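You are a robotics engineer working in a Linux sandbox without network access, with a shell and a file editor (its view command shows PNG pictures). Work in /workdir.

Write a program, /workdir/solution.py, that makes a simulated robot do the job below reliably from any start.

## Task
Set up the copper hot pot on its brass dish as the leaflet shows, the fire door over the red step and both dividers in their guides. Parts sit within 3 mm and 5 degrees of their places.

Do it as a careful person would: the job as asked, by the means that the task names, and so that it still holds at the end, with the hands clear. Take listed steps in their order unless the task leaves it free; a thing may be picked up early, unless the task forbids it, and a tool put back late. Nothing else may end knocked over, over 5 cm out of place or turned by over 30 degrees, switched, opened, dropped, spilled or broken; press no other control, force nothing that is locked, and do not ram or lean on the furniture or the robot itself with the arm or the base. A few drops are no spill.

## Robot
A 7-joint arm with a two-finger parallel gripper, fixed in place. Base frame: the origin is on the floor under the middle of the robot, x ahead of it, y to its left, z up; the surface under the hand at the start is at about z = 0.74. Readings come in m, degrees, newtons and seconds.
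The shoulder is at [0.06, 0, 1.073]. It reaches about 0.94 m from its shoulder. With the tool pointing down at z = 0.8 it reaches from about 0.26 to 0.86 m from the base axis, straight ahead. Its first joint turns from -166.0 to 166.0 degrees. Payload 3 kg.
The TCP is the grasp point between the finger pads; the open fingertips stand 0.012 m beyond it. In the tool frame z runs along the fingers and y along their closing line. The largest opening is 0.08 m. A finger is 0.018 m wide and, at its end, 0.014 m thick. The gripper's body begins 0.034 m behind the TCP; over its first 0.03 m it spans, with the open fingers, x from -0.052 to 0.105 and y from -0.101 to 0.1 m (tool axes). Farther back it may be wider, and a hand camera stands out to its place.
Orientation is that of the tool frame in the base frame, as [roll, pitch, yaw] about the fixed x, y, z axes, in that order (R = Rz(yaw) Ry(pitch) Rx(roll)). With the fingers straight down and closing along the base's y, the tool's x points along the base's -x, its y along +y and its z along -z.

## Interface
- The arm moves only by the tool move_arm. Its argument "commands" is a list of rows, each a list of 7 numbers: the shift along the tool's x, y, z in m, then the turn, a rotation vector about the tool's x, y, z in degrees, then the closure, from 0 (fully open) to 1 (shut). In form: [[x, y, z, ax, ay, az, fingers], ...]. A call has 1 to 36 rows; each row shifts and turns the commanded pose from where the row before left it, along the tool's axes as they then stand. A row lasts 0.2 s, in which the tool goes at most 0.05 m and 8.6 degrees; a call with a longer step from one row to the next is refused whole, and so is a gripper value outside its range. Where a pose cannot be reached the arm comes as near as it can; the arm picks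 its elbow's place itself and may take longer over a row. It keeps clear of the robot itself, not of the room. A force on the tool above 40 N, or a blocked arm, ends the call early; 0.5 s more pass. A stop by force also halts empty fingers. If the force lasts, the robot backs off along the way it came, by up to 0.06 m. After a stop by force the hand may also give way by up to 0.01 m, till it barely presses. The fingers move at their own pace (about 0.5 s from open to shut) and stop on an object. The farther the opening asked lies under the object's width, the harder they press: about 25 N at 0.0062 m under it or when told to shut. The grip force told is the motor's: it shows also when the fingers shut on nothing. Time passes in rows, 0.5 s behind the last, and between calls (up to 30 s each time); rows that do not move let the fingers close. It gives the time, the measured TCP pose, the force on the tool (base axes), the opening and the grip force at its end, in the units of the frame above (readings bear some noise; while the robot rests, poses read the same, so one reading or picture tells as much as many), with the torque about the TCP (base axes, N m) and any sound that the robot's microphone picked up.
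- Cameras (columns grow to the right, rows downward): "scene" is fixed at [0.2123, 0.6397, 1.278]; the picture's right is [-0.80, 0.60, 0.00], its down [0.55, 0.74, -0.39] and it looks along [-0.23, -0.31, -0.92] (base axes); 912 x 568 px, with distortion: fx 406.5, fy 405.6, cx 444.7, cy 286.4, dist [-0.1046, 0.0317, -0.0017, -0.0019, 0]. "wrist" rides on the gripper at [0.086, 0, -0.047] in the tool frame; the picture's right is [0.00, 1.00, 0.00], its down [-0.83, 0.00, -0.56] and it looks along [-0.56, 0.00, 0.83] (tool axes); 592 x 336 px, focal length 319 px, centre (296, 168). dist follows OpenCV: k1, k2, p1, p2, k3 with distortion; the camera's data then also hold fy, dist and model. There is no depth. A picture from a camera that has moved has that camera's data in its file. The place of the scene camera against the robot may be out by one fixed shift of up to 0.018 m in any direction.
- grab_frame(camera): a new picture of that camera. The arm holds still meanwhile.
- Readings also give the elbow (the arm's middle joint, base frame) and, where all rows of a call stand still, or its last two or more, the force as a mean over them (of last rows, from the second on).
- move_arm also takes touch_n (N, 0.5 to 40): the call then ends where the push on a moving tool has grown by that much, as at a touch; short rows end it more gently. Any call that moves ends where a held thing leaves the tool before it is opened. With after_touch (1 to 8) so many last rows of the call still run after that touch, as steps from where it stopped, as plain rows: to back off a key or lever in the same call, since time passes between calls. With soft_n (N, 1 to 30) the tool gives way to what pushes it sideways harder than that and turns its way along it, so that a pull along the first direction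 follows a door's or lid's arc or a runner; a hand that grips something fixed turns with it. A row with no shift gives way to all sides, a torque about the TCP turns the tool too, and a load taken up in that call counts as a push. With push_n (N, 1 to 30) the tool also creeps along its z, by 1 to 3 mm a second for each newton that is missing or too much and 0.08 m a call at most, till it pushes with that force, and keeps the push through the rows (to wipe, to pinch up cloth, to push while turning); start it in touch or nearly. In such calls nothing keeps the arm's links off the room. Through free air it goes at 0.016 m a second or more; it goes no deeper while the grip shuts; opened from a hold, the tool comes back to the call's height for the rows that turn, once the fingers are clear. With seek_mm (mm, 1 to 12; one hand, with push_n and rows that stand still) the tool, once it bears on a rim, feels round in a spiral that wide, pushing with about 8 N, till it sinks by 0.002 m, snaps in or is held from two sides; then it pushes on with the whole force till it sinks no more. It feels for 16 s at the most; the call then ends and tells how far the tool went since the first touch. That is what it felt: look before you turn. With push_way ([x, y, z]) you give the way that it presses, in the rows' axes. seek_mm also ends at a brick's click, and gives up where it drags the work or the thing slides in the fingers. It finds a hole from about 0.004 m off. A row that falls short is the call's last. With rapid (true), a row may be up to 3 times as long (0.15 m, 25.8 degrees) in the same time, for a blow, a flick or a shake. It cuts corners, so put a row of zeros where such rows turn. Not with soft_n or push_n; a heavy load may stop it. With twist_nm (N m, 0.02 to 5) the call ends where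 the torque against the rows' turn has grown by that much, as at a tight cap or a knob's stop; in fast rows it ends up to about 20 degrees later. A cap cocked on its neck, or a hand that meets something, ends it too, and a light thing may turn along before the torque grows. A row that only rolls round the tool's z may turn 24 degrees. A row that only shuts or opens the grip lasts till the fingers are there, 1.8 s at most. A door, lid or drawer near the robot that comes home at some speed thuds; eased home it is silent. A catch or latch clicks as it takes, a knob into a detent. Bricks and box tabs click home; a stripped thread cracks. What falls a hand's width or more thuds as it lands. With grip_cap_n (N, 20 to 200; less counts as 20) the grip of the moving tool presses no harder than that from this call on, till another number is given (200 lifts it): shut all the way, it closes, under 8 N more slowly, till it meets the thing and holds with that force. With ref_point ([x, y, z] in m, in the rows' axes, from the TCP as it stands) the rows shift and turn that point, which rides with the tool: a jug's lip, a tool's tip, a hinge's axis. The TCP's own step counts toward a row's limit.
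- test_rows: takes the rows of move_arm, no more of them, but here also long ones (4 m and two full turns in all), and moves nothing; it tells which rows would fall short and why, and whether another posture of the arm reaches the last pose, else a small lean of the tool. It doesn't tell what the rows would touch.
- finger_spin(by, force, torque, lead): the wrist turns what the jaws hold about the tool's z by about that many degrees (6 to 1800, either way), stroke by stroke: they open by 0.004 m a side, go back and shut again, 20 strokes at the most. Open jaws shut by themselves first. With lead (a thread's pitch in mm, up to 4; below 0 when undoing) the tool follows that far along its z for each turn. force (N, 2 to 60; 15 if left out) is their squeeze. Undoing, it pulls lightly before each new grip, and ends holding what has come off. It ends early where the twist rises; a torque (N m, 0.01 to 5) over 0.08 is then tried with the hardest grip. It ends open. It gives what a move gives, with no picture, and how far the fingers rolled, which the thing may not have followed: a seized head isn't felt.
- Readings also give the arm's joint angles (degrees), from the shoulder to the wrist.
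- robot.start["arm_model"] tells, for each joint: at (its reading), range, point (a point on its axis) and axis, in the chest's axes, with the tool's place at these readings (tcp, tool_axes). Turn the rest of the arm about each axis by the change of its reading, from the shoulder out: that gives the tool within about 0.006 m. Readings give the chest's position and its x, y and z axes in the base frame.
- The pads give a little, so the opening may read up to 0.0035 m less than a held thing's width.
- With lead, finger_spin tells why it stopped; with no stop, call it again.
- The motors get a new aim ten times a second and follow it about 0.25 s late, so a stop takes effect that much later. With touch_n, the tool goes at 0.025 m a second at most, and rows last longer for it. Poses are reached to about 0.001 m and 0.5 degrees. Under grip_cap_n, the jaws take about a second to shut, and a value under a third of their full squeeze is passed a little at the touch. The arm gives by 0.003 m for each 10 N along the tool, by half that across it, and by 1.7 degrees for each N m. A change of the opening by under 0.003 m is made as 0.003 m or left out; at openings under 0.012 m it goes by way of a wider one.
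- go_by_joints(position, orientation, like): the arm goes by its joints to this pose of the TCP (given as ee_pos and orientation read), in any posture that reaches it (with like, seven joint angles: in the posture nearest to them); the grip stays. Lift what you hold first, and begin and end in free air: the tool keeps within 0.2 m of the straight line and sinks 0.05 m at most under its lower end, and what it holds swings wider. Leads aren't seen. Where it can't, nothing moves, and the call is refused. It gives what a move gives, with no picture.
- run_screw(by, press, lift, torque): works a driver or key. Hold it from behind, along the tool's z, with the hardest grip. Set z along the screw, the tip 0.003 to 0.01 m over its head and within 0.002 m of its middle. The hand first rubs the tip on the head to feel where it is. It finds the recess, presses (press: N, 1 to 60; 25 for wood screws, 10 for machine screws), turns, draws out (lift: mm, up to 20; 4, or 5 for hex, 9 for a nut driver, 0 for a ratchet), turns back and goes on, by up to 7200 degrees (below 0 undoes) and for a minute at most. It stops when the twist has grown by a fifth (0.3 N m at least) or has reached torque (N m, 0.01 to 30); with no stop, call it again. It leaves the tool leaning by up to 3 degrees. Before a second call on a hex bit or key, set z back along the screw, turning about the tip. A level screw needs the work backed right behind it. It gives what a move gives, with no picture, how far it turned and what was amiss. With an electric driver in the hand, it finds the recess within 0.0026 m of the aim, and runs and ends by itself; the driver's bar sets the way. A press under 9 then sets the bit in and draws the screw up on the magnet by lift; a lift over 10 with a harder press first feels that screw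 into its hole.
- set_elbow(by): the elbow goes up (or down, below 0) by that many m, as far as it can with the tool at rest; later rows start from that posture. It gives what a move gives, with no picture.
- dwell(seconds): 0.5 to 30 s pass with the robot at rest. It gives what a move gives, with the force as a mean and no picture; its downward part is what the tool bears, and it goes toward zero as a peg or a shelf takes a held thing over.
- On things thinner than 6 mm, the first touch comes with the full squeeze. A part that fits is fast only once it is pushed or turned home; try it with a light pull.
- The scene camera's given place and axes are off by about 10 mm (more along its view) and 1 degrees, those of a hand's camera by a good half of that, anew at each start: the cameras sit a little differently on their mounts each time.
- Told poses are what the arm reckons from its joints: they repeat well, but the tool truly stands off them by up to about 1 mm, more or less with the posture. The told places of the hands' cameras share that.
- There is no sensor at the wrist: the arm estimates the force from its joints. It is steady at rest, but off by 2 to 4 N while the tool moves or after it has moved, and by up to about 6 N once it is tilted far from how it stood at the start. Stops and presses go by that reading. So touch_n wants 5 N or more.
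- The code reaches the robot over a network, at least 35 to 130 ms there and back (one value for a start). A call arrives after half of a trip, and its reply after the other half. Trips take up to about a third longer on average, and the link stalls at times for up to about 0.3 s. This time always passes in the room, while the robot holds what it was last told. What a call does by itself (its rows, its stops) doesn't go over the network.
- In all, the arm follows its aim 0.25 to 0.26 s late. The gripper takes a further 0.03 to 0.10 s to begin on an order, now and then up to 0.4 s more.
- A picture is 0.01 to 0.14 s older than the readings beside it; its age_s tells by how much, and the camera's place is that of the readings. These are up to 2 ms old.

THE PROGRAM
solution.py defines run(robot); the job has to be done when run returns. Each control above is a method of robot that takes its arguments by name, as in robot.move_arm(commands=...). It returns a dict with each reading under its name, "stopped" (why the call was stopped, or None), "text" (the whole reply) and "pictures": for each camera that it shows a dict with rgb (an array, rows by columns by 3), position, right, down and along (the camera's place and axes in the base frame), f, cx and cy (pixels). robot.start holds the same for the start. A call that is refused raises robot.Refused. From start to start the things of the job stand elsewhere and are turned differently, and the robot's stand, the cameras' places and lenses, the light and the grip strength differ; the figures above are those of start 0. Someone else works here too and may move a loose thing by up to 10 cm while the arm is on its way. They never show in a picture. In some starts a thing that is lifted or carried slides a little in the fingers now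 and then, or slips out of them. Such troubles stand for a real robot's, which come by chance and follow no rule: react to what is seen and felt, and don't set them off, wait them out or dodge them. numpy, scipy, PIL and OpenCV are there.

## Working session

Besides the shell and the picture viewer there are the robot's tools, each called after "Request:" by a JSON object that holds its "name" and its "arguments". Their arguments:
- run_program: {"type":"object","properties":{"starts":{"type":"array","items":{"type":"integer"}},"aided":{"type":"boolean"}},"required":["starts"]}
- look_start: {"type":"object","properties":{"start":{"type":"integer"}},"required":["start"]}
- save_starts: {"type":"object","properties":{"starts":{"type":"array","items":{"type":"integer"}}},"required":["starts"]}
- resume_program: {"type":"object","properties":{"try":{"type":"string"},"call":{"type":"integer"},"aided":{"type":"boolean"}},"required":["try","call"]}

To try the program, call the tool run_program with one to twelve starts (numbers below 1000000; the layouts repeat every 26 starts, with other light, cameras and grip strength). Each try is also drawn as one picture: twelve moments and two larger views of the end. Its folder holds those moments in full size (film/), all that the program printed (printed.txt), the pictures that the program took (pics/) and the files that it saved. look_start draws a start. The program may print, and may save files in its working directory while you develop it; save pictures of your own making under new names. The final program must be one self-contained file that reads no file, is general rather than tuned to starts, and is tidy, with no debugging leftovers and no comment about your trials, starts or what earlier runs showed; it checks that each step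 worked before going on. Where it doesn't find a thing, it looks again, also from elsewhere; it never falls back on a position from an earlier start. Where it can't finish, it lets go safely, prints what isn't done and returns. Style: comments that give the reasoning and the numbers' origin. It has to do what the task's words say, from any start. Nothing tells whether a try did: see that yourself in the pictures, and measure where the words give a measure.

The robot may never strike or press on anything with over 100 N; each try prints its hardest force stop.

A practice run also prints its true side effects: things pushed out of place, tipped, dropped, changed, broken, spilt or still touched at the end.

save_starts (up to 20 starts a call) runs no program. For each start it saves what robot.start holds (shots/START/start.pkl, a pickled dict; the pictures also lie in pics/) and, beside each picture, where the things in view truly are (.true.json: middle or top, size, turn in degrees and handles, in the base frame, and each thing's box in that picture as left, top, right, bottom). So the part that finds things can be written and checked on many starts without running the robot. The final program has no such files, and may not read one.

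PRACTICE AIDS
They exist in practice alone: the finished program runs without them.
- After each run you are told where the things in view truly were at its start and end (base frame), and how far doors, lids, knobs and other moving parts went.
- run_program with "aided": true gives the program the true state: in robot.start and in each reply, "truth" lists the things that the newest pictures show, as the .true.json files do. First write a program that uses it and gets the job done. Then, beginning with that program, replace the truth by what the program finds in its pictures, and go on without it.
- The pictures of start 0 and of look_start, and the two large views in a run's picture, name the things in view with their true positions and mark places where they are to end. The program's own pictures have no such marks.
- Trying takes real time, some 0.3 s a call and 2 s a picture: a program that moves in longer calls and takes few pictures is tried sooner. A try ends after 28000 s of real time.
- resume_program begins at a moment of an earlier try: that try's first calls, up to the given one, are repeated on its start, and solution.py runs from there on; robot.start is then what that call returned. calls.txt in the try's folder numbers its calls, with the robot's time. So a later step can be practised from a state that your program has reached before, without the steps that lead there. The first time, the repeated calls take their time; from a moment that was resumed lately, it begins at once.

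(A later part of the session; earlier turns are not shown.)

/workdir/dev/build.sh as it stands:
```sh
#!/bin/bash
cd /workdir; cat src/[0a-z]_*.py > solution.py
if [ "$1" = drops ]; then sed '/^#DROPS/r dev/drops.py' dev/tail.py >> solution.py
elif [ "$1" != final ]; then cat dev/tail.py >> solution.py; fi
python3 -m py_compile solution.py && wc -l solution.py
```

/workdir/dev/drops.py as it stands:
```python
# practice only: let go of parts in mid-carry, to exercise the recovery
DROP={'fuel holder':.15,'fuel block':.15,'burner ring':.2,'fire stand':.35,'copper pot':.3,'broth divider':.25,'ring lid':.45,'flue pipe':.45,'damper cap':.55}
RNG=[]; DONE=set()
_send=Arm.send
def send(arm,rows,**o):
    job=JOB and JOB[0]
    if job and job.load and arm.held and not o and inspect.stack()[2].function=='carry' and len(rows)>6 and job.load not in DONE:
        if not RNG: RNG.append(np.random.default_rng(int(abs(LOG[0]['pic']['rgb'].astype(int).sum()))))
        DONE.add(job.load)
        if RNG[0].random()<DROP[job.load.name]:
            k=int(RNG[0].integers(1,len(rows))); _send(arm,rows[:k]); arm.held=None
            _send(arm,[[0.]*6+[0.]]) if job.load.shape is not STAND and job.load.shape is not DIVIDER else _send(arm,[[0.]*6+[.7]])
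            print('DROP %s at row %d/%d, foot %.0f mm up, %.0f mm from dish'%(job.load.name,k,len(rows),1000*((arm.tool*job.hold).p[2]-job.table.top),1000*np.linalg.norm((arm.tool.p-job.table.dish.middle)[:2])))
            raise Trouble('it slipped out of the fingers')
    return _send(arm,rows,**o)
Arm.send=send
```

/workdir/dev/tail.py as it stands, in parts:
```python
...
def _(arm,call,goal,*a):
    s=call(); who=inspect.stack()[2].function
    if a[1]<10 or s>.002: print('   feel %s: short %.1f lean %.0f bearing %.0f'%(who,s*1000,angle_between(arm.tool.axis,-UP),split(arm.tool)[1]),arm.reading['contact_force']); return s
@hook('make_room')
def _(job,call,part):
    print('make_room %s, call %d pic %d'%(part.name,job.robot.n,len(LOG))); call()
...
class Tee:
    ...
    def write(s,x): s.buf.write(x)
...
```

```bash
cd /workdir && cat src/e_leaflet.py src/f_table.py
```

```text
# ---------------------------------------------------------------- the leaflet

class Grip:
    """A way to hold a part: the tool's pose in the part's frame, and the part's width there.

    cost tells how poor a hold it is, in the units of awkwardness.
    """

    def __init__(self, tool, width, cost=0.0):
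        self.tool, self.width = tool, width
        self.lean = angle_between(tool.axis, -UP)
        self.cost = cost + self.lean / 6
        # The fingers go round a thin wall with 5 mm a side, round other things with 9 mm.
        self.opening = min(width + (0.018 if width > 0.01 else 0.011), WIDE)


class Part:
    """A part and its place in the leaflet. Lengths are given in mm.

    base, seat: the part that it goes on, and where its foot then is in that part's frame.
    entry: how far over its seat it may first touch. fall: how far it may drop into its seat
    where the hand cannot go all the way. width, tip: its width where it is held, and how
    near to its foot the fingertips come. waist: the height and width at which it can be
    held from any side, should it have fallen over. hides: the parts that it covers up.
    """

    def __init__(self, shape, base=None, seat=(0, 0, 0), entry=0, fall=0, width=0, tip=0, waist=(), hides=()):
        self.shape, self.name, self.base, self.hides = shape, shape.name, base, hides
        self.seat, self.waist = Pose(np.array(seat) * MM), np.array(waist) * MM
        self.entry, self.fall, self.width, self.tip = entry * MM, fall * MM, width * MM, tip * MM
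        self.pose = None      # where it is, as far as is known
        self.last = None      # where its middle was when it went missing, till it is seen closely
        self.searches = 0     # made since then
        self.misses = []      # places that a close look found empty
        self.reaches = []     # the poses in which the tool has gone for it
        self.seatings = 0     # how often it has been put in
        self.knocked = False  # it has fallen on the stack, or something has fallen near it there
        self.placed = False

    @property
    def middle(self):
        return self.pose(self.shape.middle)

    def lose(self):
        if self.last is None:
            self.last = self.middle
        self.pose, self.placed = None, False

    def tried(self, tool):
        """How often the tool has gone for it in much the same pose: within 15 mm and some 20 degrees."""
        return sum(np.linalg.norm(tool.p - other.p) < 0.015 and np.abs(tool.R - other.R).max() < 0.35
                   for other in self.reaches)

    def suppose(self, pose, plan, *arguments):
        """What the plan would give if the part had this pose."""
        real, self.pose = self.pose, pose
        found = plan(*arguments)
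        self.pose = real
        return found

    def headings(self):
        """The camera's headings round a round part, beginning with a level closing line."""
        return heading_of(self.pose.R[2]) + np.arange(0, 360, 15)

    def grips(self):
        """The grips from above, with which it can be put in."""
        if self.shape is STAND:
            # Too wide for the jaws: pinch its wall, 30 degrees or more away from the notches.
            holds = [(polar(0.0535, a, 0), a + side, 0) for a in range(0, 360, 15)
                     if abs(wrap(a, 180)) >= 30 for side in (-90, 90)]
        elif self.shape is DIVIDER:
            # Off its middle or nearer to its top, if the hand needs that to pass the chimney.
            holds = [(np.array([0, y, z]) * MM, a, abs(y) / 8 + z / 5)
                     for a in (90, 270) for y in (0, -8, 8, -15, 15) for z in (0, 6, 12)]
        else:
            # In the holder, only the block's top is free.
            rises = (0, 0.007) if self.shape is BLOCK else (0,)
            holds = [(z * UP, a, z / 0.002) for a in self.headings() for z in rises]
        return [Grip(Pose(at + UP * (self.tip + finger_depth(lean)), pointing_down(heading, lean)),
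                     self.width, cost)
                for at, heading, cost in holds for lean in range(-48, 49, 8)]

    def rescue_grips(self):
        """The other grips, with which it can be turned up again."""
        if self.shape is STAND:
            # Its wall from the foot, or else from rim to rim; both away from the door.
            by_foot = [Grip(STAND.flipped(Pose()) * grip.tool, grip.width) for grip in self.grips()
                       if abs(wrap(heading_of(grip.tool.p) - 90)) > 40]
            across = [Pose(polar(0.053, a, 0.031), np.column_stack([s * level(a + 90), -s * UP, -level(a)]))
                      for a in range(0, 360, 15) if abs(wrap(a, 180)) >= 30 and abs(wrap(a + 90)) > 40
                      for s in (-1, 1)]
            return by_foot + [Grip(tool, STAND.height) for tool in across]
        if self.shape is DIVIDER:
            # By two edges, from one face, with the fingers' corners 0.5 mm short of the other face.
            grips = []
            for face, spin, lean in itertools.product((-90, 90), (0, 90, 180, 270), range(-60, 61, 5)):
                R = turn([0, 1, 0], face) @ pointing_down(spin, lean)
                x = np.sign(face) * (finger_depth(lean) - MM)
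                grips += [Grip(Pose([x, 0, z], R), 0.044 if spin % 180 else 0.05, z / 0.01)
                          for z in ([0.022] if spin % 180 else [0.03, 0.037])]
            return grips
        if not len(self.waist):
            return []
        height, width = self.waist
        axes = [pointing_down(a, lean) for a in self.headings() for lean in range(-160, 161, 8)]
        return [Grip(Pose(height * UP - back * R[:, 2], R), width, back / 0.008)
                for R in axes for back in (0, 0.004, 0.008)]

    @property
    def dish(self):
        return self.base.dish if self.base else self

    def place(self, pull=0.7 * MM):
        """Its seat on its base. Each seat has over 1 mm of play, and so much of that may go
        toward the dish's axis, so that errors do not add up along the stack."""
        base, dish = self.base.pose, self.dish.pose
        back = (dish.p - base.p) * [1, 1, 0]
        back = back * min(1, pull / (np.linalg.norm(back) + 1e-9))
        yaw = dish.yaw + wrap(base.yaw - dish.yaw, 180) * bool(self.base.shape.period)
        return upright(base.p + back, yaw) * self.seat

    def goals(self):
        """The poses in which it counts as seated."""
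        place = self.place()
        return [place * upright((0, 0, 0), a) for a in range(0, 360, self.shape.period or 15)]

    def turn_from(self, pose):
        return abs(wrap(self.pose.yaw - pose.yaw, self.shape.period)) if self.shape.period else 0

    def seated(self):
        """Whether it is within the task's 3 mm and 5 degrees of its seat, less a degree for the measuring."""
        if not self.base:
            return True
        place = self.place(0)
        off = np.linalg.norm(place.local(self.middle) - self.shape.middle)
        # Only a divider's top edge shows clearly. Its guides keep it more upright than pictures can tell.
        if off > 0.003 or self.pose.tilt > (8 if self.shape is DIVIDER else 4) or self.turn_from(place) > 4:
            return False
        if self.knocked or self.shape not in (STAND, POT, LID):
            return True
        # The errors of these three add up, so they are worth another try to get them truer to the dish.
        off = np.linalg.norm((self.pose.p - self.dish.pose.p)[:2])
        return max(off / MM, self.turn_from(self.dish.pose)) < 1.4 + 0.8 * self.seatings


def leaflet():
    """The parts in the order of the leaflet's steps."""
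    dish = Part(DISH)
    holder = Part(HOLDER, dish, (0, 0, 5), entry=4, width=48, tip=10, waist=(11, 48))
    block = Part(BLOCK, holder, (0, 0, 4), entry=19, fall=12, width=37, tip=13, waist=(14, 37))
    burner = Part(BURNER, holder, (0, 0, 14), entry=17, width=56, tip=10, waist=(12, 56),
                  hides=(holder, block))
    stand = Part(STAND, dish, (0, 0, 5), entry=13, width=4, tip=28)
    pot = Part(POT, stand, (0, 0, 54), entry=8, width=44, tip=72, hides=(dish, burner, stand))
    near, far = (Part(DIVIDER, pot, (0, y, 12), entry=38, fall=22, width=3, tip=24) for y in (-54, 54))
    lid = Part(LID, pot, (0, 0, 58), entry=44, width=52, tip=28, hides=(pot, near, far))
    flue = Part(FLUE, pot, (0, 0, 92), entry=10, width=38, tip=30, waist=(34, 39))
    cap = Part(CAP, flue, (0, 0, 56.5), entry=7, width=16, tip=15, waist=(8, 42))
    return [dish, holder, block, burner, stand, pot, near, far, lid, flue, cap]


# ---------------------------------------------------------------- the table

class Table:
    """The board, what is known to stand on it, and the room that this leaves."""

    WALL = -0.52   # in the board's frame; the true wall is some 0.05 m farther left

    def __init__(self):
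        self.parts = leaflet()
        self.dish = self.parts[0]
        self.board = None   # its pose; its foot is the table's top
        self.racks = []     # the poses of dividers in the racks

    @property
    def top(self):
        """The height of the board's top."""
        return self.board.p[2] + BOARD.height

    @property
    def stack(self):
        """The parts that are in place on the dish."""
        return [part for part in self.parts if part.placed and part.base]

    def things(self, *but):
        """The shapes and poses of all that stands on the board, but for these parts."""
        found = [(shape, self.board * place) for shape, place in BOARD.fittings]
        for part in self.parts:
            if part.pose and part not in but:
                found.append((part.shape, part.pose))
                found += [(shape, part.pose * place) for shape, place in part.shape.fittings]
        return found

    def twins(self, part):
        """The other parts of its kind whose places are known."""
        return [p for p in self.parts if p.shape is part.shape and p is not part and p.pose]

    def room(self, points, *but):
        """How far the points are from the nearest thing, leaving out these parts."""
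        x, y, z = self.board.local(points).T
        # The table's top, the wall, and the leaflet, which stands 0.03 m behind the board's
        # left half and leans back.
        gaps = [z.min(), x.min() - self.WALL, np.maximum(0.2 + 0.3 * z - y, x - 0.1).min()]
        for shape, pose in [(BOARD, self.board)] + self.things(*but):
            rough = np.linalg.norm(points - pose(shape.middle), axis=1) - shape.span
            near = rough < 0.03
            gaps.append(shape.distance(pose.local(points[near])).min() if near.any() else rough.min())
        return min(gaps)

    def hand_room(self, tool, opening, but=None):
        return self.room(arm_points(tool, opening), but)

    def close_room(self, tool, opening, but):
        """The hand's room at a pose and on the last 18 mm before it, in steps that miss no thin rim."""
        shifts = [gap * way for gap in np.arange(0, 0.02, 0.003) for way in (UP, -tool.axis)][1:]
        return self.room((arm_points(tool, opening)[:, None] + shifts).reshape(-1, 3), but)

    def passage(self, tool, opening, but):
        """The hand's room on its ways to and from a pose: along its fingers, and straight up."""
        return min(self.hand_room(tool.shifted(rise * UP - back * tool.axis), opening, but)
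                   for back, rise in ((0.02, 0), (0.045, 0), (0.045, 0.04), (0, 0.02), (0, 0.045), (0, 0.07)))

    def relief(self, but):
        """A function that gives the height of what lies under points, leaving out one part."""
        pitch, corner = 0.003, np.array([-0.66, -0.39])
        cells = lattice(np.arange(0, 1.32, pitch) + corner[0], np.arange(0, 0.78, pitch) + corner[1], [0])
        heights = (np.abs(cells[:, :2]) < BOARD.half[:2]).all(axis=1) * BOARD.height
        cells, rises = self.board(cells), np.arange(0, 0.26, 0.002)
        for shape, pose in self.things(but):
            near = np.linalg.norm((cells - pose(shape.middle))[:, :2], axis=1) < shape.span
            solid = shape.distance(pose.local(cells[near, None] + UP * rises[:, None])) < pitch / 2
            heights[near] = np.maximum(heights[near], (rises * solid).max(axis=1) - MM)
        heights = heights.reshape(-1, len(np.arange(0, 0.78, pitch))) + self.board.p[2]

        def height(points):
            index = np.round((self.board.local(points)[..., :2] - corner) / pitch).astype(int)
            return heights[tuple(np.moveaxis(np.clip(index, 0, np.array(heights.shape) - 1), -1, 0))]
        return height

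    def free_places(self, part, near):
        """Points of the board where a part has room: roomy ones near a point first."""
        places = lattice(np.arange(-0.36, 0.37, 0.015), np.arange(-0.165, 0.17, 0.015), [BOARD.height])
        span = part.shape.span
        places = self.board(places[(np.abs(places[:, :2]) < BOARD.half[:2] - min(span, 0.05)).all(axis=1)])
        gaps = np.full(len(places), 0.05)
        for shape, pose in self.things(part):
            middle = pose(shape.middle)
            radius = np.linalg.norm((pose(shape.hull) - middle)[:, :2], axis=1).max()
            gaps = np.minimum(gaps, np.linalg.norm((places - middle)[:, :2], axis=1) - radius - span)
        worth = np.where(gaps > 0.005, 4 * gaps - np.linalg.norm(places - near, axis=1), -np.inf)
        return places[peaks(places, worth, 0.05, 12)]

    def free_spots(self, part, near):
        """Poses in which a part may be stood."""
        if part.shape is DIVIDER:
            return [rack for rack in self.racks if self.room(rack([[0, 0, 0.03]]), part) > 0.01]
        return [Pose(place) for place in self.free_places(part, near)]

    def over_dish(self, point, margin):
        return np.linalg.norm((point - self.dish.middle)[:2]) < DISH.radius + margin

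    # ------------------------------------------------------------ ways through the air

    def lowest(self, points):
        """How far the points must be over their present height to pass all things by 20 mm.

        That is enough for the arm's cutting corners and for a load that slides down a little.
        """
        least = self.top + 0.02 - points[:, 2].min()
        rise = least + 0.28
        while rise > least:
            spare = self.room(points + rise * UP) - 0.02
            if spare < 0.003:
                return rise
            rise -= spare
        return least

    def route(self, start, goal, outline, load=None, bow=0.0, skew=1.0):
        """Poses that lead over the things between two poses, and what that route costs.

        outline gives the points of the hand and its load for a pose. bow bends the route to
        one side, most of all early or late by skew. A load is kept as low as may be, and the
        cost is how far and how awkwardly it would fall, summed along the way.
        """
        way = between(start, goal, 0.025)
        shares = np.arange(1, len(way) + 1) / len(way)
        aside = bow * level(heading_of(goal.p - start.p) + 90)
        way = [tool.shifted(aside * np.sin(np.pi * share ** skew)) for tool, share in zip(way, shares)]
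        way = [start] + [tool.shifted(self.board.R[:, 0] * max(
            self.WALL + 0.02 - self.board.local(outline(tool))[:, 0].min(), 0)) for tool in way]
        own = np.array([tool.p[2] for tool in way])
        ground = own + [self.top - outline(tool)[:, 2].min() for tool in way]
        clear = own + [self.lowest(outline(tool)) for tool in way]
        # Parts up to 29 mm high are passed over wherever someone may have put them.
        unknown = max([0.029] + [p.shape.height for p in self.parts if not p.pose and p is not load])
        need = np.maximum(clear, ground + unknown + 0.011)
        need = np.maximum(need, np.maximum(np.r_[need[1:], 0], np.r_[0, need[:-1]]))
        keep = [0, -1] if load else slice(None)
        need[keep] = np.maximum(need, own)[keep]
        # No dipping between two high stretches.
        heights = np.minimum(np.maximum.accumulate(need), np.maximum.accumulate(need[::-1])[::-1])
        way = [Pose([*tool.p[:2], z], tool.R) for tool, z in zip(way, heights)]
        places = self.board.local(np.array([tool.p for tool in way]))
        astray = (np.abs(places[:, :2]) > BOARD.half[:2] - 0.03).any(axis=1) * 0.1
        risk = heights + clear - 2 * ground + astray + [bool(bow) and not reachable(tool) for tool in way]
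        cost = risk[1:] @ np.linalg.norm(np.diff(places[:, :2], axis=0), axis=1)
        return [drawn_in(tool) for tool in way] + [goal], cost


# ---------------------------------------------------------------- planning moves

# Take the part, at its pose start, with the grip and lower it to the goal, or so far short of
# it. It may first touch at the height entry over the goal; that is 0 on the open board.
Move = collections.namedtuple('Move', 'part grip goal entry short start', defaults=[None])


def hovering(goal, entry):
    """Where a carry ends and the lowering begins: 20 mm over the first touch, and over the racks."""
    return goal.shifted((max(entry, 0.015) + 0.02) * UP)


def first(count, things):
    return list(itertools.islice(things, count))


class Planner:
    """Works out moves on the table as it is known."""

    def __init__(self, table):
        self.table = table

    def move_to(self, part, grip, goals, entry=0.0, fall=0.0, spare=0.0):
        """The Move to the best of the goals, or None. The hand must pass all things by spare."""
        table = self.table
        goals = [goal for goal in goals
                 if reachable(goal * grip.tool) and reachable(hovering(goal, entry) * grip.tool)]
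        goals.sort(key=lambda goal: awkwardness(goal * grip.tool))
        for short, goal in itertools.product(np.arange(0, fall + MM / 2, MM), goals):
            tool = goal.shifted(short * UP) * grip.tool
            if (all(table.hand_room(tool, width, part) > 0.5 * MM for width in (grip.opening, grip.width))
                    and table.passage(tool, grip.opening, part) > spare
                    and table.close_room(tool, grip.opening, part) > 0.5 * MM):
                return Move(part, grip, goal, entry, short)
        return None

    def standing(self, part, grip, spots):
        """The Move that stands a part, held like this, on one of the spots."""
        shape = part.shape
        if shape is DIVIDER:
            # A rack is 13 mm high. Half of that holds it while it slides down the rest.
            goals = [spot * upright((0, 0, 0), a) for spot in spots for a in (0, 180)]
            return self.move_to(part, grip, goals, 0.014, 0.007, 0.003) if grip.lean < 66 else None
        # Where the hand cannot lean so far, a squat part may be let go on the edge of its
        # foot, at up to two thirds of the tilt from which it rights itself.
        for tilt in np.arange(0, min(shape.rights * 2 / 3, grip.lean + 1), 6):
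            R = turn(unit(np.cross(grip.tool.axis, -UP)), tilt)
            if grip.lean - tilt < 66:
                choices = ([(spot.p, yaw) for yaw in range(0, 360, 30)] for spot in spots)
                move = self.resting(part, grip, R, choices)
                if move:
                    return move
        return None

    def lying(self, part, grip, poses):
        """The Move that lays a part, held like this, on its side as one of these poses does."""
        down = grip.tool.axis * [1, part.shape is not DIVIDER, 0]
        if np.linalg.norm(down) < 0.5:
            return None
        R = turn(unit(np.cross(down, -UP)), part.shape.lies)
        choices = ([(pose(part.shape.middle), heading_of(pose.axis) - heading_of(R[:, 2]))] for pose in poses)
        return self.resting(part, grip, R, choices)

    def resting(self, part, grip, R, choices):
        """The Move that rests a part, tipped by R, on the board. Each choice lists places and yaws."""
        tipped = part.shape.posed(np.zeros(3), R)
        tipped = tipped.shifted(-UP * tipped(part.shape.hull)[:, 2].min())
        lack = -(tipped * grip.tool)(hand_points(grip.opening))[:, 2].min()
        # Held by its edges, a divider is let go a little over the board.
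        fall = 0.002 * (part.shape is DIVIDER)
        for choice in choices if lack < fall - 0.5 * MM else ():
            goals = [upright([*place[:2], self.table.top], yaw) * tipped for place, yaw in choice]
            move = self.move_to(part, grip, goals, 0.0, fall, 0.008)
            if move:
                return move
        return None

    def best_move(self, part, grips, onward):
        """The handiest Move with one of the grips, or None. onward gives the Move for a grip."""
        def usable(start, grip):
            # The fingers point down by 30 degrees or more, and the gripper's body clears the part.
            tool, points = start * grip.tool, hand_points(grip.opening)
            return (tool.axis[2] < -0.5 and abs(tool.R[2, 1]) < 0.75 and reachable(tool)
                    and part.shape.distance(grip.tool(points[points[:, 2] < -0.03])).min() > 0.002)

        def price(start, grip):
            # A way of taking it that has come to nothing before costs more each time.
            return awkwardness(start * grip.tool) + grip.cost + 3 * part.tried(start * grip.tool) ** 2

        # The block is the same at both ends, so either will do for its top.
        starts = [part.pose] + [BLOCK.flipped(part.pose)] * (part.shape is BLOCK)
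        priced = [(price(*way), *way) for way in itertools.product(starts, grips) if usable(*way)]
        least, best = np.inf, None
        for cost, start, grip in sorted(priced, key=lambda choice: choice[0]):
            if cost >= least:
                break
            tool = start * grip.tool
            room = np.inf
            for measure in (self.table.hand_room, self.table.passage, self.table.close_room):
                room = min(room, measure(tool, grip.opening, part)) if room > 0 else room
            # Places are known to about 1.5 mm. So 3 mm of room cost as much as a lean of
            # 14 degrees or a fall of 12 mm into the seat, and 8 mm cost nothing.
            cost += max(8 - room / MM, 0) ** 2 / 6
            move = room > 0 and cost < least and onward(grip)
            if move:
                # Letting go of a tilted part is a risk too.
                cost += move.short / 0.003 + (move.goal.tilt / 4 if move.goal.tilt < 80 else 0)
                if cost < least:
                    least, best = cost, move._replace(start=start)
        return best

    def move_in(self, part):
        """The Move that takes a part straight to its seat."""
        goals = part.goals()
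        return self.best_move(part, part.grips(),
                              lambda grip: self.move_to(part, grip, goals, part.entry, part.fall))

    def move_up(self, part, spots):
        """The Move that stands a part on one of the spots."""
        return self.best_move(part, part.grips() + part.rescue_grips(),
                              lambda grip: self.standing(part, grip, spots))

    def move_round(self, part, spots):
        """The Move that lays a part on its side, so turned that it can then be stood up."""
        table, shape = self.table, part.shape

        @functools.lru_cache
        def poses():
            places = table.free_places(part, part.middle)[:4]
            # It is easiest to take with its top toward the robot and a little to one side.
            lying = (shape.posed(place, turn(UP, azimuth(place) + bearing) @ turn([0, 1, 0], shape.lies))
                     for bearing in (120, 150, 90, 225, 60, 270) for place in places)
            lying = (pose.shifted(UP * (table.top - pose(shape.hull)[:, 2].min())) for pose in lying)
            return first(3, (pose for pose in lying if table.room(pose(shape.hull), part) > -MM
                             and part.suppose(pose, self.move_up, part, spots)))

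        return self.best_move(part, part.rescue_grips() + part.grips(),
                              lambda grip: self.lying(part, grip, poses()))

    def own_move(self, part, direct=True):
        """The Move that puts a part in, or else stands or turns it so that this can follow."""
        move = direct and self.move_in(part)
        if not move:
            spots = self.table.free_spots(part, part.middle)
            spots = first(4, (spot for spot in spots if part.suppose(spot, self.move_in, part)))
            move = spots and (self.move_up(part, spots) or self.move_round(part, spots))
        return move

    def hindrances(self, part):
        """The loose parts without any one of which this part could be moved, the nearest first."""
        others = [p for p in self.table.parts
                  if p.pose and not p.placed and p is not part and p.shape is not DIVIDER]
        others.sort(key=lambda p: p.shape.distance(p.pose.local(part.middle)))
        return (other for other in others if other.suppose(None, self.own_move, part))

    def move_away(self, other, part):
        """The Move that takes another part out of this one's way."""
        spots = self.table.free_spots(other, other.middle + 0.1 * unit(other.middle - part.middle))
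        spots = first(2, (spot for spot in spots if other.suppose(spot, self.own_move, part)))
        return self.move_up(other, spots)
```

```bash
cd /workdir && dev/build.sh
```

```text
2054 solution.py
```

Request:
{"name": "run_program", "arguments": {"starts": [1015,1016,1017,1018,1019,1020]}}

```text
start 1015: the program ran to its end; ended at 80 s after 32 calls; force stops 0; side effects: hp cup is still touched; picture: runs/030_start1015/film.png
truly, at the start (base frame, m): fuel holder middle [0.224, 0.561, 0.763], turned -45.0 degrees; fuel block middle [0.305, 0.531, 0.766], turned -97.0 degrees; burner ring middle [0.338, 0.43, 0.765], turned -23.0 degrees; fire stand middle [0.098, 0.657, 0.78], turned -179.0 degrees; copper pot middle [0.333, 0.715, 0.803], turned -45.0 degrees; broth divider middle [0.532, 0.26, 0.774], turned -45.0 degrees; broth divider middle [0.588, 0.204, 0.774], turned -45.0 degrees; ring lid middle [0.699, 0.385, 0.77], turned 87.0 degrees; flue pipe middle [0.47, 0.288, 0.783], turned 132.0 degrees; damper cap middle [0.389, 0.361, 0.766], turned 138.0 degrees
truly, at the end (base frame, m): fuel holder middle [0.482, 0.536, 0.776], turned -59.0 degrees; fire stand middle [0.098, 0.657, 0.78], turned -179.0 degrees; copper pot middle [0.333, 0.715, 0.803], turned -45.0 degrees; broth divider middle [0.532, 0.26, 0.774], turned -45.0 degrees; broth divider middle [0.588, 0.204, 0.774], turned -45.0 degrees; ring lid middle [0.699, 0.385, 0.77], turned 87.0 degrees; flue pipe middle [0.47, 0.288, 0.783], turned 132.0 degrees; damper cap middle [0.389, 0.361, 0.766], turned 138.0 degrees; brass dish middle [0.482, 0.536, 0.76], turned -45.0 degrees; bamboo board middle [0.45, 0.504, 0.752], turned -45.0 degrees
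Traceback (most recent call last):
  File "solution.py", line 2049, in run
  File "solution.py", line 1946, in run
  File "solution.py", line 1941, in work
  File "solution.py", line 1917, in attempt
  File "solution.py", line 1985, in <lambda>
  File "solution.py", line 2006, in _
  File "solution.py", line 1985, in <lambda>
  File "solution.py", line 1889, in fit_in
  File "solution.py", line 1985, in <lambda>
  File "solution.py", line 2032, in _
  File "solution.py", line 1985, in <lambda>
  File "solution.py", line 1858, in make
  File "solution.py", line 1826, in deliver
  File "solution.py", line 1812, in lower
TypeError: '<' not supported between instances of 'NoneType' and 'float'
cpu 21 s, 13 pictures

start 1016: the program ran to its end; ended at 77 s after 30 calls; force stops 0; side effects: hp cup is still touched; picture: runs/030_start1016/film.png
truly, at the start (base frame, m): fuel holder middle [0.354, 0.484, 0.763], turned -17.0 degrees; fuel block middle [0.539, 0.155, 0.76], turned -26.0 degrees; burner ring middle [0.422, 0.31, 0.765], turned 30.0 degrees; fire stand middle [0.247, 0.544, 0.783], turned 121.0 degrees; copper pot middle [0.439, 0.609, 0.803], turned -45.0 degrees; broth divider middle [0.638, 0.154, 0.774], turned -45.0 degrees; broth divider middle [0.694, 0.098, 0.774], turned -45.0 degrees; ring lid middle [0.781, 0.308, 0.77], turned 120.0 degrees; flue pipe middle [0.634, 0.212, 0.783], turned -68.0 degrees; damper cap middle [0.518, 0.259, 0.766], turned -164.0 degrees; bamboo board middle [0.556, 0.398, 0.752], turned -45.0 degrees; brass dish middle [0.588, 0.43, 0.76], turned -45.0 degrees
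truly, at the end (base frame, m): fuel holder middle [0.588, 0.431, 0.777], turned 29.0 degrees; fuel block middle [0.539, 0.155, 0.76], turned -26.0 degrees; burner ring middle [0.422, 0.31, 0.765], turned 30.0 degrees; fire stand middle [0.247, 0.544, 0.783], turned 121.0 degrees; copper pot middle [0.439, 0.609, 0.803], turned -45.0 degrees; broth divider middle [0.638, 0.154, 0.774], turned -45.0 degrees; broth divider middle [0.694, 0.098, 0.774], turned -45.0 degrees; ring lid middle [0.781, 0.308, 0.77], turned 120.0 degrees; flue pipe middle [0.634, 0.212, 0.783], turned -68.0 degrees; damper cap middle [0.518, 0.259, 0.766], turned -164.0 degrees; brass dish middle [0.588, 0.43, 0.76], turned -45.0 degrees; bamboo board middle [0.556, 0.398, 0.752], turned -45.0 degrees; hot pot leaflet middle [0.61, 0.787, 0.873], turned -52.0 degrees
Traceback (most recent call last):
  File "solution.py", line 2049, in run
  File "solution.py", line 1946, in run
  File "solution.py", line 1941, in work
  File "solution.py", line 1917, in attempt
  File "solution.py", line 1985, in <lambda>
  File "solution.py", line 2006, in _
  File "solution.py", line 1985, in <lambda>
  File "solution.py", line 1889, in fit_in
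  File "solution.py", line 1985, in <lambda>
  File "solution.py", line 2032, in _
  File "solution.py", line 1985, in <lambda>
  File "solution.py", line 1858, in make
  File "solution.py", line 1826, in deliver
  File "solution.py", line 1812, in lower
TypeError: '<' not supported between instances of 'NoneType' and 'float'
cpu 23 s, 12 pictures

start 1017: the program ran to its end; ended at 79 s after 30 calls; force stops 0; side effects: hp cup is still touched; picture: runs/030_start1017/film.png
truly, at the start (base frame, m): fuel holder middle [0.014, 0.48, 0.763], turned 17.0 degrees; fuel block middle [0.09, 0.467, 0.766], turned 12.0 degrees; burner ring middle [0.231, 0.47, 0.765], turned 25.0 degrees; fire stand middle [-0.099, 0.499, 0.781], turned 170.0 degrees; copper pot middle [0.03, 0.691, 0.803], turned 0.0 degrees; broth divider middle [0.492, 0.51, 0.774], turned 0.0 degrees; broth divider middle [0.572, 0.51, 0.774], turned 0.0 degrees; ring lid middle [0.496, 0.707, 0.77], turned -4.0 degrees; flue pipe middle [0.44, 0.51, 0.783], turned 146.0 degrees; damper cap middle [0.336, 0.538, 0.766], turned -76.0 degrees; bamboo board middle [0.262, 0.625, 0.752], turned 0.0 degrees; brass dish middle [0.262, 0.67, 0.76], turned 0.0 degrees
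truly, at the end (base frame, m): fuel holder middle [0.262, 0.67, 0.778], turned -27.0 degrees; burner ring middle [0.231, 0.47, 0.765], turned 25.0 degrees; fire stand middle [-0.099, 0.499, 0.781], turned 170.0 degrees; copper pot middle [0.03, 0.691, 0.803], turned 0.0 degrees; broth divider middle [0.492, 0.51, 0.774], turned 0.0 degrees; broth divider middle [0.572, 0.51, 0.774], turned 0.0 degrees; ring lid middle [0.496, 0.707, 0.77], turned -4.0 degrees; flue pipe middle [0.44, 0.51, 0.783], turned 146.0 degrees; brass dish middle [0.262, 0.67, 0.76], turned 0.0 degrees; bamboo board middle [0.262, 0.625, 0.752], turned 0.0 degrees; hot pot leaflet middle [0.09, 0.939, 0.873], turned -4.0 degrees
Traceback (most recent call last):
  File "solution.py", line 2049, in run
  File "solution.py", line 1946, in run
  File "solution.py", line 1941, in work
  File "solution.py", line 1917, in attempt
  File "solution.py", line 1985, in <lambda>
  File "solution.py", line 2006, in _
  File "solution.py", line 1985, in <lambda>
  File "solution.py", line 1889, in fit_in
  File "solution.py", line 1985, in <lambda>
  File "solution.py", line 2032, in _
  File "solution.py", line 1985, in <lambda>
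  File "solution.py", line 1858, in make
  File "solution.py", line 1826, in deliver
  File "solution.py", line 1812, in lower
TypeError: '<' not supported between instances of 'NoneType' and 'float'
cpu 21 s, 12 pictures

start 1018: the program ran to its end; ended at 87 s after 32 calls; force stops 0; side effects: hp cup is still touched; picture: runs/030_start1018/film.png
truly, at the start (base frame, m): fuel holder middle [0.356, 0.499, 0.763], turned -131.0 degrees; fuel block middle [0.252, 0.475, 0.766], turned 120.0 degrees; burner ring middle [0.641, 0.274, 0.765], turned -164.0 degrees; fire stand middle [0.201, 0.591, 0.78], turned -46.0 degrees; copper pot middle [0.439, 0.609, 0.803], turned -45.0 degrees; broth divider middle [0.638, 0.154, 0.774], turned -45.0 degrees; broth divider middle [0.694, 0.098, 0.774], turned -45.0 degrees; ring lid middle [0.812, 0.212, 0.77], turned 136.0 degrees; flue pipe middle [0.578, 0.152, 0.783], turned -55.0 degrees; damper cap middle [0.483, 0.241, 0.766], turned 164.0 degrees
truly, at the end (base frame, m): fuel holder middle [0.589, 0.432, 0.777], turned 79.0 degrees; fuel block middle [0.252, 0.475, 0.766], turned 120.0 degrees; fire stand middle [0.2, 0.591, 0.78], turned -46.0 degrees; copper pot middle [0.439, 0.609, 0.803], turned -45.0 degrees; flue pipe middle [0.578, 0.152, 0.783], turned -55.0 degrees; damper cap middle [0.483, 0.241, 0.766], turned 164.0 degrees; brass dish middle [0.588, 0.43, 0.76], turned -45.0 degrees; bamboo board middle [0.556, 0.398, 0.752], turned -45.0 degrees; hot pot leaflet middle [0.626, 0.765, 0.873], turned -39.0 degrees
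Traceback (most recent call last):
  File "solution.py", line 2049, in run
  File "solution.py", line 1946, in run
  File "solution.py", line 1941, in work
  File "solution.py", line 1917, in attempt
  File "solution.py", line 1985, in <lambda>
  File "solution.py", line 2006, in _
  File "solution.py", line 1985, in <lambda>
  File "solution.py", line 1889, in fit_in
  File "solution.py", line 1985, in <lambda>
  File "solution.py", line 2032, in _
  File "solution.py", line 1985, in <lambda>
  File "solution.py", line 1858, in make
  File "solution.py", line 1826, in deliver
  File "solution.py", line 1812, in lower
TypeError: '<' not supported between instances of 'NoneType' and 'float'
cpu 24 s, 13 pictures

start 1019: the program ran to its end; ended at 85 s after 34 calls; force stops 0; side effects: hp cup is still touched; picture: runs/030_start1019/film.png
truly, at the start (base frame, m): fuel holder middle [0.062, 0.555, 0.763], turned 0.0 degrees; fuel block middle [0.115, 0.486, 0.754], turned 19.0 degrees; burner ring middle [0.222, 0.514, 0.765], turned 147.0 degrees; fire stand middle [-0.046, 0.567, 0.783], turned 0.0 degrees; copper pot middle [0.03, 0.741, 0.803], turned 0.0 degrees; broth divider middle [0.492, 0.56, 0.774], turned 0.0 degrees; broth divider middle [0.572, 0.56, 0.774], turned 0.0 degrees; ring lid middle [0.539, 0.723, 0.77], turned -70.0 degrees; flue pipe middle [0.388, 0.486, 0.772], turned 161.0 degrees; damper cap middle [0.324, 0.59, 0.766], turned -21.0 degrees
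truly, at the end (base frame, m): fuel holder middle [0.262, 0.72, 0.778], turned -44.0 degrees; fuel block middle [0.115, 0.486, 0.754], turned 19.0 degrees; burner ring middle [0.222, 0.514, 0.765], turned 147.0 degrees; fire stand middle [-0.046, 0.567, 0.783], turned 0.0 degrees; copper pot middle [0.03, 0.741, 0.803], turned 0.0 degrees; broth divider middle [0.492, 0.56, 0.774], turned 0.0 degrees; broth divider middle [0.572, 0.56, 0.774], turned 0.0 degrees; ring lid middle [0.539, 0.723, 0.77], turned -70.0 degrees; flue pipe middle [0.388, 0.486, 0.772], turned 161.0 degrees; brass dish middle [0.262, 0.72, 0.76], turned 0.0 degrees; bamboo board middle [0.262, 0.675, 0.752], turned 0.0 degrees
Traceback (most recent call last):
  File "solution.py", line 2049, in run
  File "solution.py", line 1946, in run
  File "solution.py", line 1941, in work
  File "solution.py", line 1917, in attempt
  File "solution.py", line 1985, in <lambda>
  File "solution.py", line 2006, in _
  File "solution.py", line 1985, in <lambda>
  File "solution.py", line 1889, in fit_in
  File "solution.py", line 1985, in <lambda>
  File "solution.py", line 2032, in _
  File "solution.py", line 1985, in <lambda>
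  File "solution.py", line 1858, in make
  File "solution.py", line 1826, in deliver
  File "solution.py", line 1812, in lower
TypeError: '<' not supported between instances of 'NoneType' and 'float'
cpu 22 s, 14 pictures

start 1020: the program ran to its end; ended at 80 s after 30 calls; force stops 0; side effects: hp cup is still touched; picture: runs/030_start1020/film.png
truly, at the start (base frame, m): fuel holder middle [0.012, 0.555, 0.763], turned 0.0 degrees; fuel block middle [0.154, 0.491, 0.76], turned 136.0 degrees; burner ring middle [0.194, 0.583, 0.765], turned -112.0 degrees; fire stand middle [-0.112, 0.543, 0.783], turned 60.0 degrees; copper pot middle [-0.02, 0.741, 0.803], turned 0.0 degrees; broth divider middle [0.442, 0.56, 0.774], turned 0.0 degrees; broth divider middle [0.522, 0.56, 0.774], turned 0.0 degrees; ring lid middle [0.507, 0.741, 0.77], turned -166.0 degrees; flue pipe middle [0.287, 0.585, 0.783], turned 129.0 degrees; damper cap middle [0.389, 0.489, 0.757], turned 169.0 degrees; bamboo board middle [0.212, 0.675, 0.752], turned 0.0 degrees; brass dish middle [0.212, 0.72, 0.76], turned 0.0 degrees
truly, at the end (base frame, m): fuel holder middle [0.211, 0.72, 0.777], turned -45.0 degrees; fuel block middle [0.154, 0.491, 0.76], turned 136.0 degrees; fire stand middle [-0.112, 0.543, 0.783], turned 60.0 degrees; copper pot middle [-0.02, 0.741, 0.803], turned 0.0 degrees; broth divider middle [0.442, 0.56, 0.774], turned 0.0 degrees; broth divider middle [0.522, 0.56, 0.774], turned 0.0 degrees; ring lid middle [0.507, 0.741, 0.77], turned -166.0 degrees; flue pipe middle [0.287, 0.585, 0.783], turned 129.0 degrees; damper cap middle [0.389, 0.489, 0.757], turned 169.0 degrees; brass dish middle [0.212, 0.72, 0.76],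 turned 0.0 degrees; bamboo board middle [0.212, 0.675, 0.752], turned 0.0 degrees; hot pot leaflet middle [-0.012, 1.01, 0.873], turned 10.0 degrees
Traceback (most recent call last):
  File "solution.py", line 2049, in run
  File "solution.py", line 1946, in run
  File "solution.py", line 1941, in work
  File "solution.py", line 1917, in attempt
  File "solution.py", line 1985, in <lambda>
  File "solution.py", line 2006, in _
  File "solution.py", line 1985, in <lambda>
  File "solution.py", line 1889, in fit_in
  File "solution.py", line 1985, in <lambda>
  File "solution.py", line 2032, in _
  File "solution.py", line 1985, in <lambda>
  File "solution.py", line 1858, in make
  File "solution.py", line 1826, in deliver
  File "solution.py", line 1812, in lower
TypeError: '<' not supported between instances of 'NoneType' and 'float'
cpu 21 s, 12 pictures
```

```bash
cd /workdir && python3 - <<'E'
p='dev/tail.py'; s=open(p).read()
s=s.replace("arm.reading['contact_force']); return s\n","arm.reading['contact_force'])\n    return s\n")
open(p,'w').write(s)
E
grep -n -A5 "hook('feel'" dev/tail.py; dev/build.sh
```

```text
67:@hook('feel',Arm)
68-def _(arm,call,goal,*a):
69-    s=call(); who=inspect.stack()[2].function
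70-    if a[1]<10 or s>.002: print('   feel %s: short %.1f lean %.0f bearing %.0f'%(who,s*1000,angle_between(arm.tool.axis,-UP),split(arm.tool)[1]),arm.reading['contact_force'])
71-    return s
72-@hook('make_room')
2055 solution.py
```

Request:
{"name": "run_program", "arguments": {"starts": [1021,1022,1023,1024]}}

```text
start 1021: the program ran to its end; ended at 673 s after 260 calls; force stops 0; side effects: none; picture: runs/031_start1021/film.png
truly, at the start (base frame, m): fuel holder middle [0.058, 0.547, 0.763], turned -86.0 degrees; fuel block middle [0.344, 0.441, 0.76], turned 173.0 degrees; burner ring middle [0.222, 0.47, 0.765], turned 76.0 degrees; fire stand middle [-0.046, 0.517, 0.783], turned 0.0 degrees; copper pot middle [0.03, 0.691, 0.803], turned 0.0 degrees; broth divider middle [0.492, 0.51, 0.774], turned 0.0 degrees; broth divider middle [0.572, 0.51, 0.774], turned 0.0 degrees; ring lid middle [0.546, 0.666, 0.77], turned -83.0 degrees; flue pipe middle [0.447, 0.508, 0.783], turned -126.0 degrees; damper cap middle [0.305, 0.533, 0.766], turned -28.0 degrees
truly, at the end (base frame, m): copper pot middle [0.262, 0.671, 0.862], turned 0.0 degrees; ring lid middle [0.262, 0.671, 0.887], turned -53.0 degrees; flue pipe middle [0.262, 0.671, 0.934], turned -112.0 degrees; damper cap middle [0.262, 0.671, 0.973], turned -43.0 degrees; bamboo board middle [0.262, 0.625, 0.752], turned 0.0 degrees
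copper pot: it has been moved
fuel holder: things round it have changed
seek copper pot, call 29 pic 14
copper pot: it has been moved
fuel holder: things round it have changed
seek copper pot, call 40 pic 19
fire stand: it is no longer where it was
seek fire stand, call 108 pic 39
broth divider: the fingers met something on their way down
The hot pot is set up.
cpu 152 s, 79 pictures

start 1022: the program ran to its end; ended at 606 s after 253 calls; force stops 0; side effects: none; picture: runs/031_start1022/film.png
truly, at the start (base frame, m): fuel holder middle [0.062, 0.555, 0.763], turned 0.0 degrees; fuel block middle [0.228, 0.578, 0.766], turned -69.0 degrees; burner ring middle [0.21, 0.492, 0.761], turned -19.0 degrees; fire stand middle [-0.091, 0.56, 0.783], turned 14.0 degrees; copper pot middle [0.03, 0.741, 0.803], turned 0.0 degrees; broth divider middle [0.492, 0.56, 0.774], turned 0.0 degrees; broth divider middle [0.572, 0.56, 0.774], turned 0.0 degrees; ring lid middle [0.526, 0.758, 0.77], turned 107.0 degrees; flue pipe middle [0.393, 0.585, 0.783], turned 114.0 degrees; damper cap middle [0.318, 0.57, 0.766], turned 98.0 degrees
truly, at the end (base frame, m): copper pot middle [0.263, 0.72, 0.862], turned 2.0 degrees; ring lid middle [0.263, 0.721, 0.887], turned 165.0 degrees; flue pipe middle [0.263, 0.721, 0.934], turned 116.0 degrees; damper cap middle [0.263, 0.721, 0.973], turned 113.0 degrees; brass dish middle [0.262, 0.72, 0.76], turned 0.0 degrees; bamboo board middle [0.262, 0.675, 0.752], turned 0.0 degrees
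make_room ring lid, call 161 pic 48
ring lid: there is no way to take hold of it
NOT SEATED ring lid [0.6 1.7 0.3] tilt 0.3 rel dish [  0.7   2.6 116.5]
NOT SEATED ring lid [ 0.9 -2.4 -0. ] tilt 0.4 rel dish [  1.   -1.4 116.2]
The hot pot is set up.
cpu 82 s, 69 pictures

start 1023: the program ran to its end; ended at 568 s after 241 calls; force stops 0; side effects: none; picture: runs/031_start1023/film.png
truly, at the start (base frame, m): fuel holder middle [0.062, 0.555, 0.763], turned 0.0 degrees; fuel block middle [0.145, 0.515, 0.766], turned 5.0 degrees; burner ring middle [0.216, 0.576, 0.765], turned 65.0 degrees; fire stand middle [-0.073, 0.559, 0.783], turned 88.0 degrees; copper pot middle [0.03, 0.741, 0.803], turned 0.0 degrees; broth divider middle [0.492, 0.56, 0.774], turned 0.0 degrees; broth divider middle [0.572, 0.56, 0.774], turned 0.0 degrees; ring lid middle [0.46, 0.733, 0.77], turned 93.0 degrees; flue pipe middle [0.338, 0.561, 0.783], turned -28.0 degrees; damper cap middle [0.302, 0.489, 0.757], turned 11.0 degrees
truly, at the end (base frame, m): fuel holder middle [0.263, 0.721, 0.768], turned -30.0 degrees; burner ring middle [0.263, 0.721, 0.784], turned 50.0 degrees; fire stand middle [0.262, 0.719, 0.788], turned 0.0 degrees; copper pot middle [0.262, 0.72, 0.862], turned 0.0 degrees; ring lid middle [0.262, 0.721, 0.887], turned 5.0 degrees; flue pipe middle [0.262, 0.719, 0.934], turned 94.0 degrees; damper cap middle [0.263, 0.719, 0.973], turned 11.0 degrees; brass dish middle [0.262, 0.72, 0.76], turned 0.0 degrees; bamboo board middle [0.262, 0.675, 0.752], turned 0.0 degrees
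fuel holder: it is no longer where it was
seek fuel holder, call 25 pic 12
   [call 197 t=468] STOP stopped in row 6: the held thing left the tool; the commanded pose is  at [0.3203, 0.6016, 0.9368]
flue pipe: it slipped out of the fingers
seek flue pipe, call 198 pic 57
move flue pipe from tilt 91 to seat tilt 0: width 38 part lean 48 world lean 43/48 room 5.3 short 0, call 206
The hot pot is set up.
cpu 79 s, 69 pictures

start 1024: the program ran to its end; ended at 560 s after 231 calls; force stops 0; side effects: none; picture: runs/031_start1024/film.png
truly, at the start (base frame, m): fuel holder middle [0.295, 0.49, 0.763], turned -45.0 degrees; fuel block middle [0.41, 0.262, 0.758], turned -46.0 degrees; burner ring middle [0.369, 0.351, 0.765], turned -45.0 degrees; fire stand middle [0.179, 0.592, 0.781], turned -167.0 degrees; copper pot middle [0.404, 0.644, 0.803], turned -45.0 degrees; broth divider middle [0.602, 0.189, 0.774], turned -45.0 degrees; broth divider middle [0.659, 0.133, 0.774], turned -45.0 degrees; ring lid middle [0.759, 0.271, 0.77], turned -15.0 degrees; flue pipe middle [0.527, 0.233, 0.783], turned 80.0 degrees; damper cap middle [0.503, 0.326, 0.766], turned -114.0 degrees
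truly, at the end (base frame, m): fire stand middle [0.554, 0.466, 0.788], turned -44.0 degrees; copper pot middle [0.554, 0.466, 0.862], turned -44.0 degrees; ring lid middle [0.554, 0.466, 0.887], turned 16.0 degrees; flue pipe middle [0.554, 0.466, 0.934], turned 96.0 degrees; damper cap middle [0.554, 0.465, 0.973], turned -129.0 degrees; brass dish middle [0.553, 0.465, 0.76], turned -45.0 degrees; bamboo board middle [0.521, 0.433, 0.752], turned -45.0 degrees; hot pot leaflet middle [0.654, 0.812, 0.873], turned -58.0 degrees
move fuel block from tilt 88 to board tilt 18: width 37 part lean 72 world lean 16/54 room 7.3 short 0, call 45
The hot pot is set up.
cpu 82 s, 64 pictures
```

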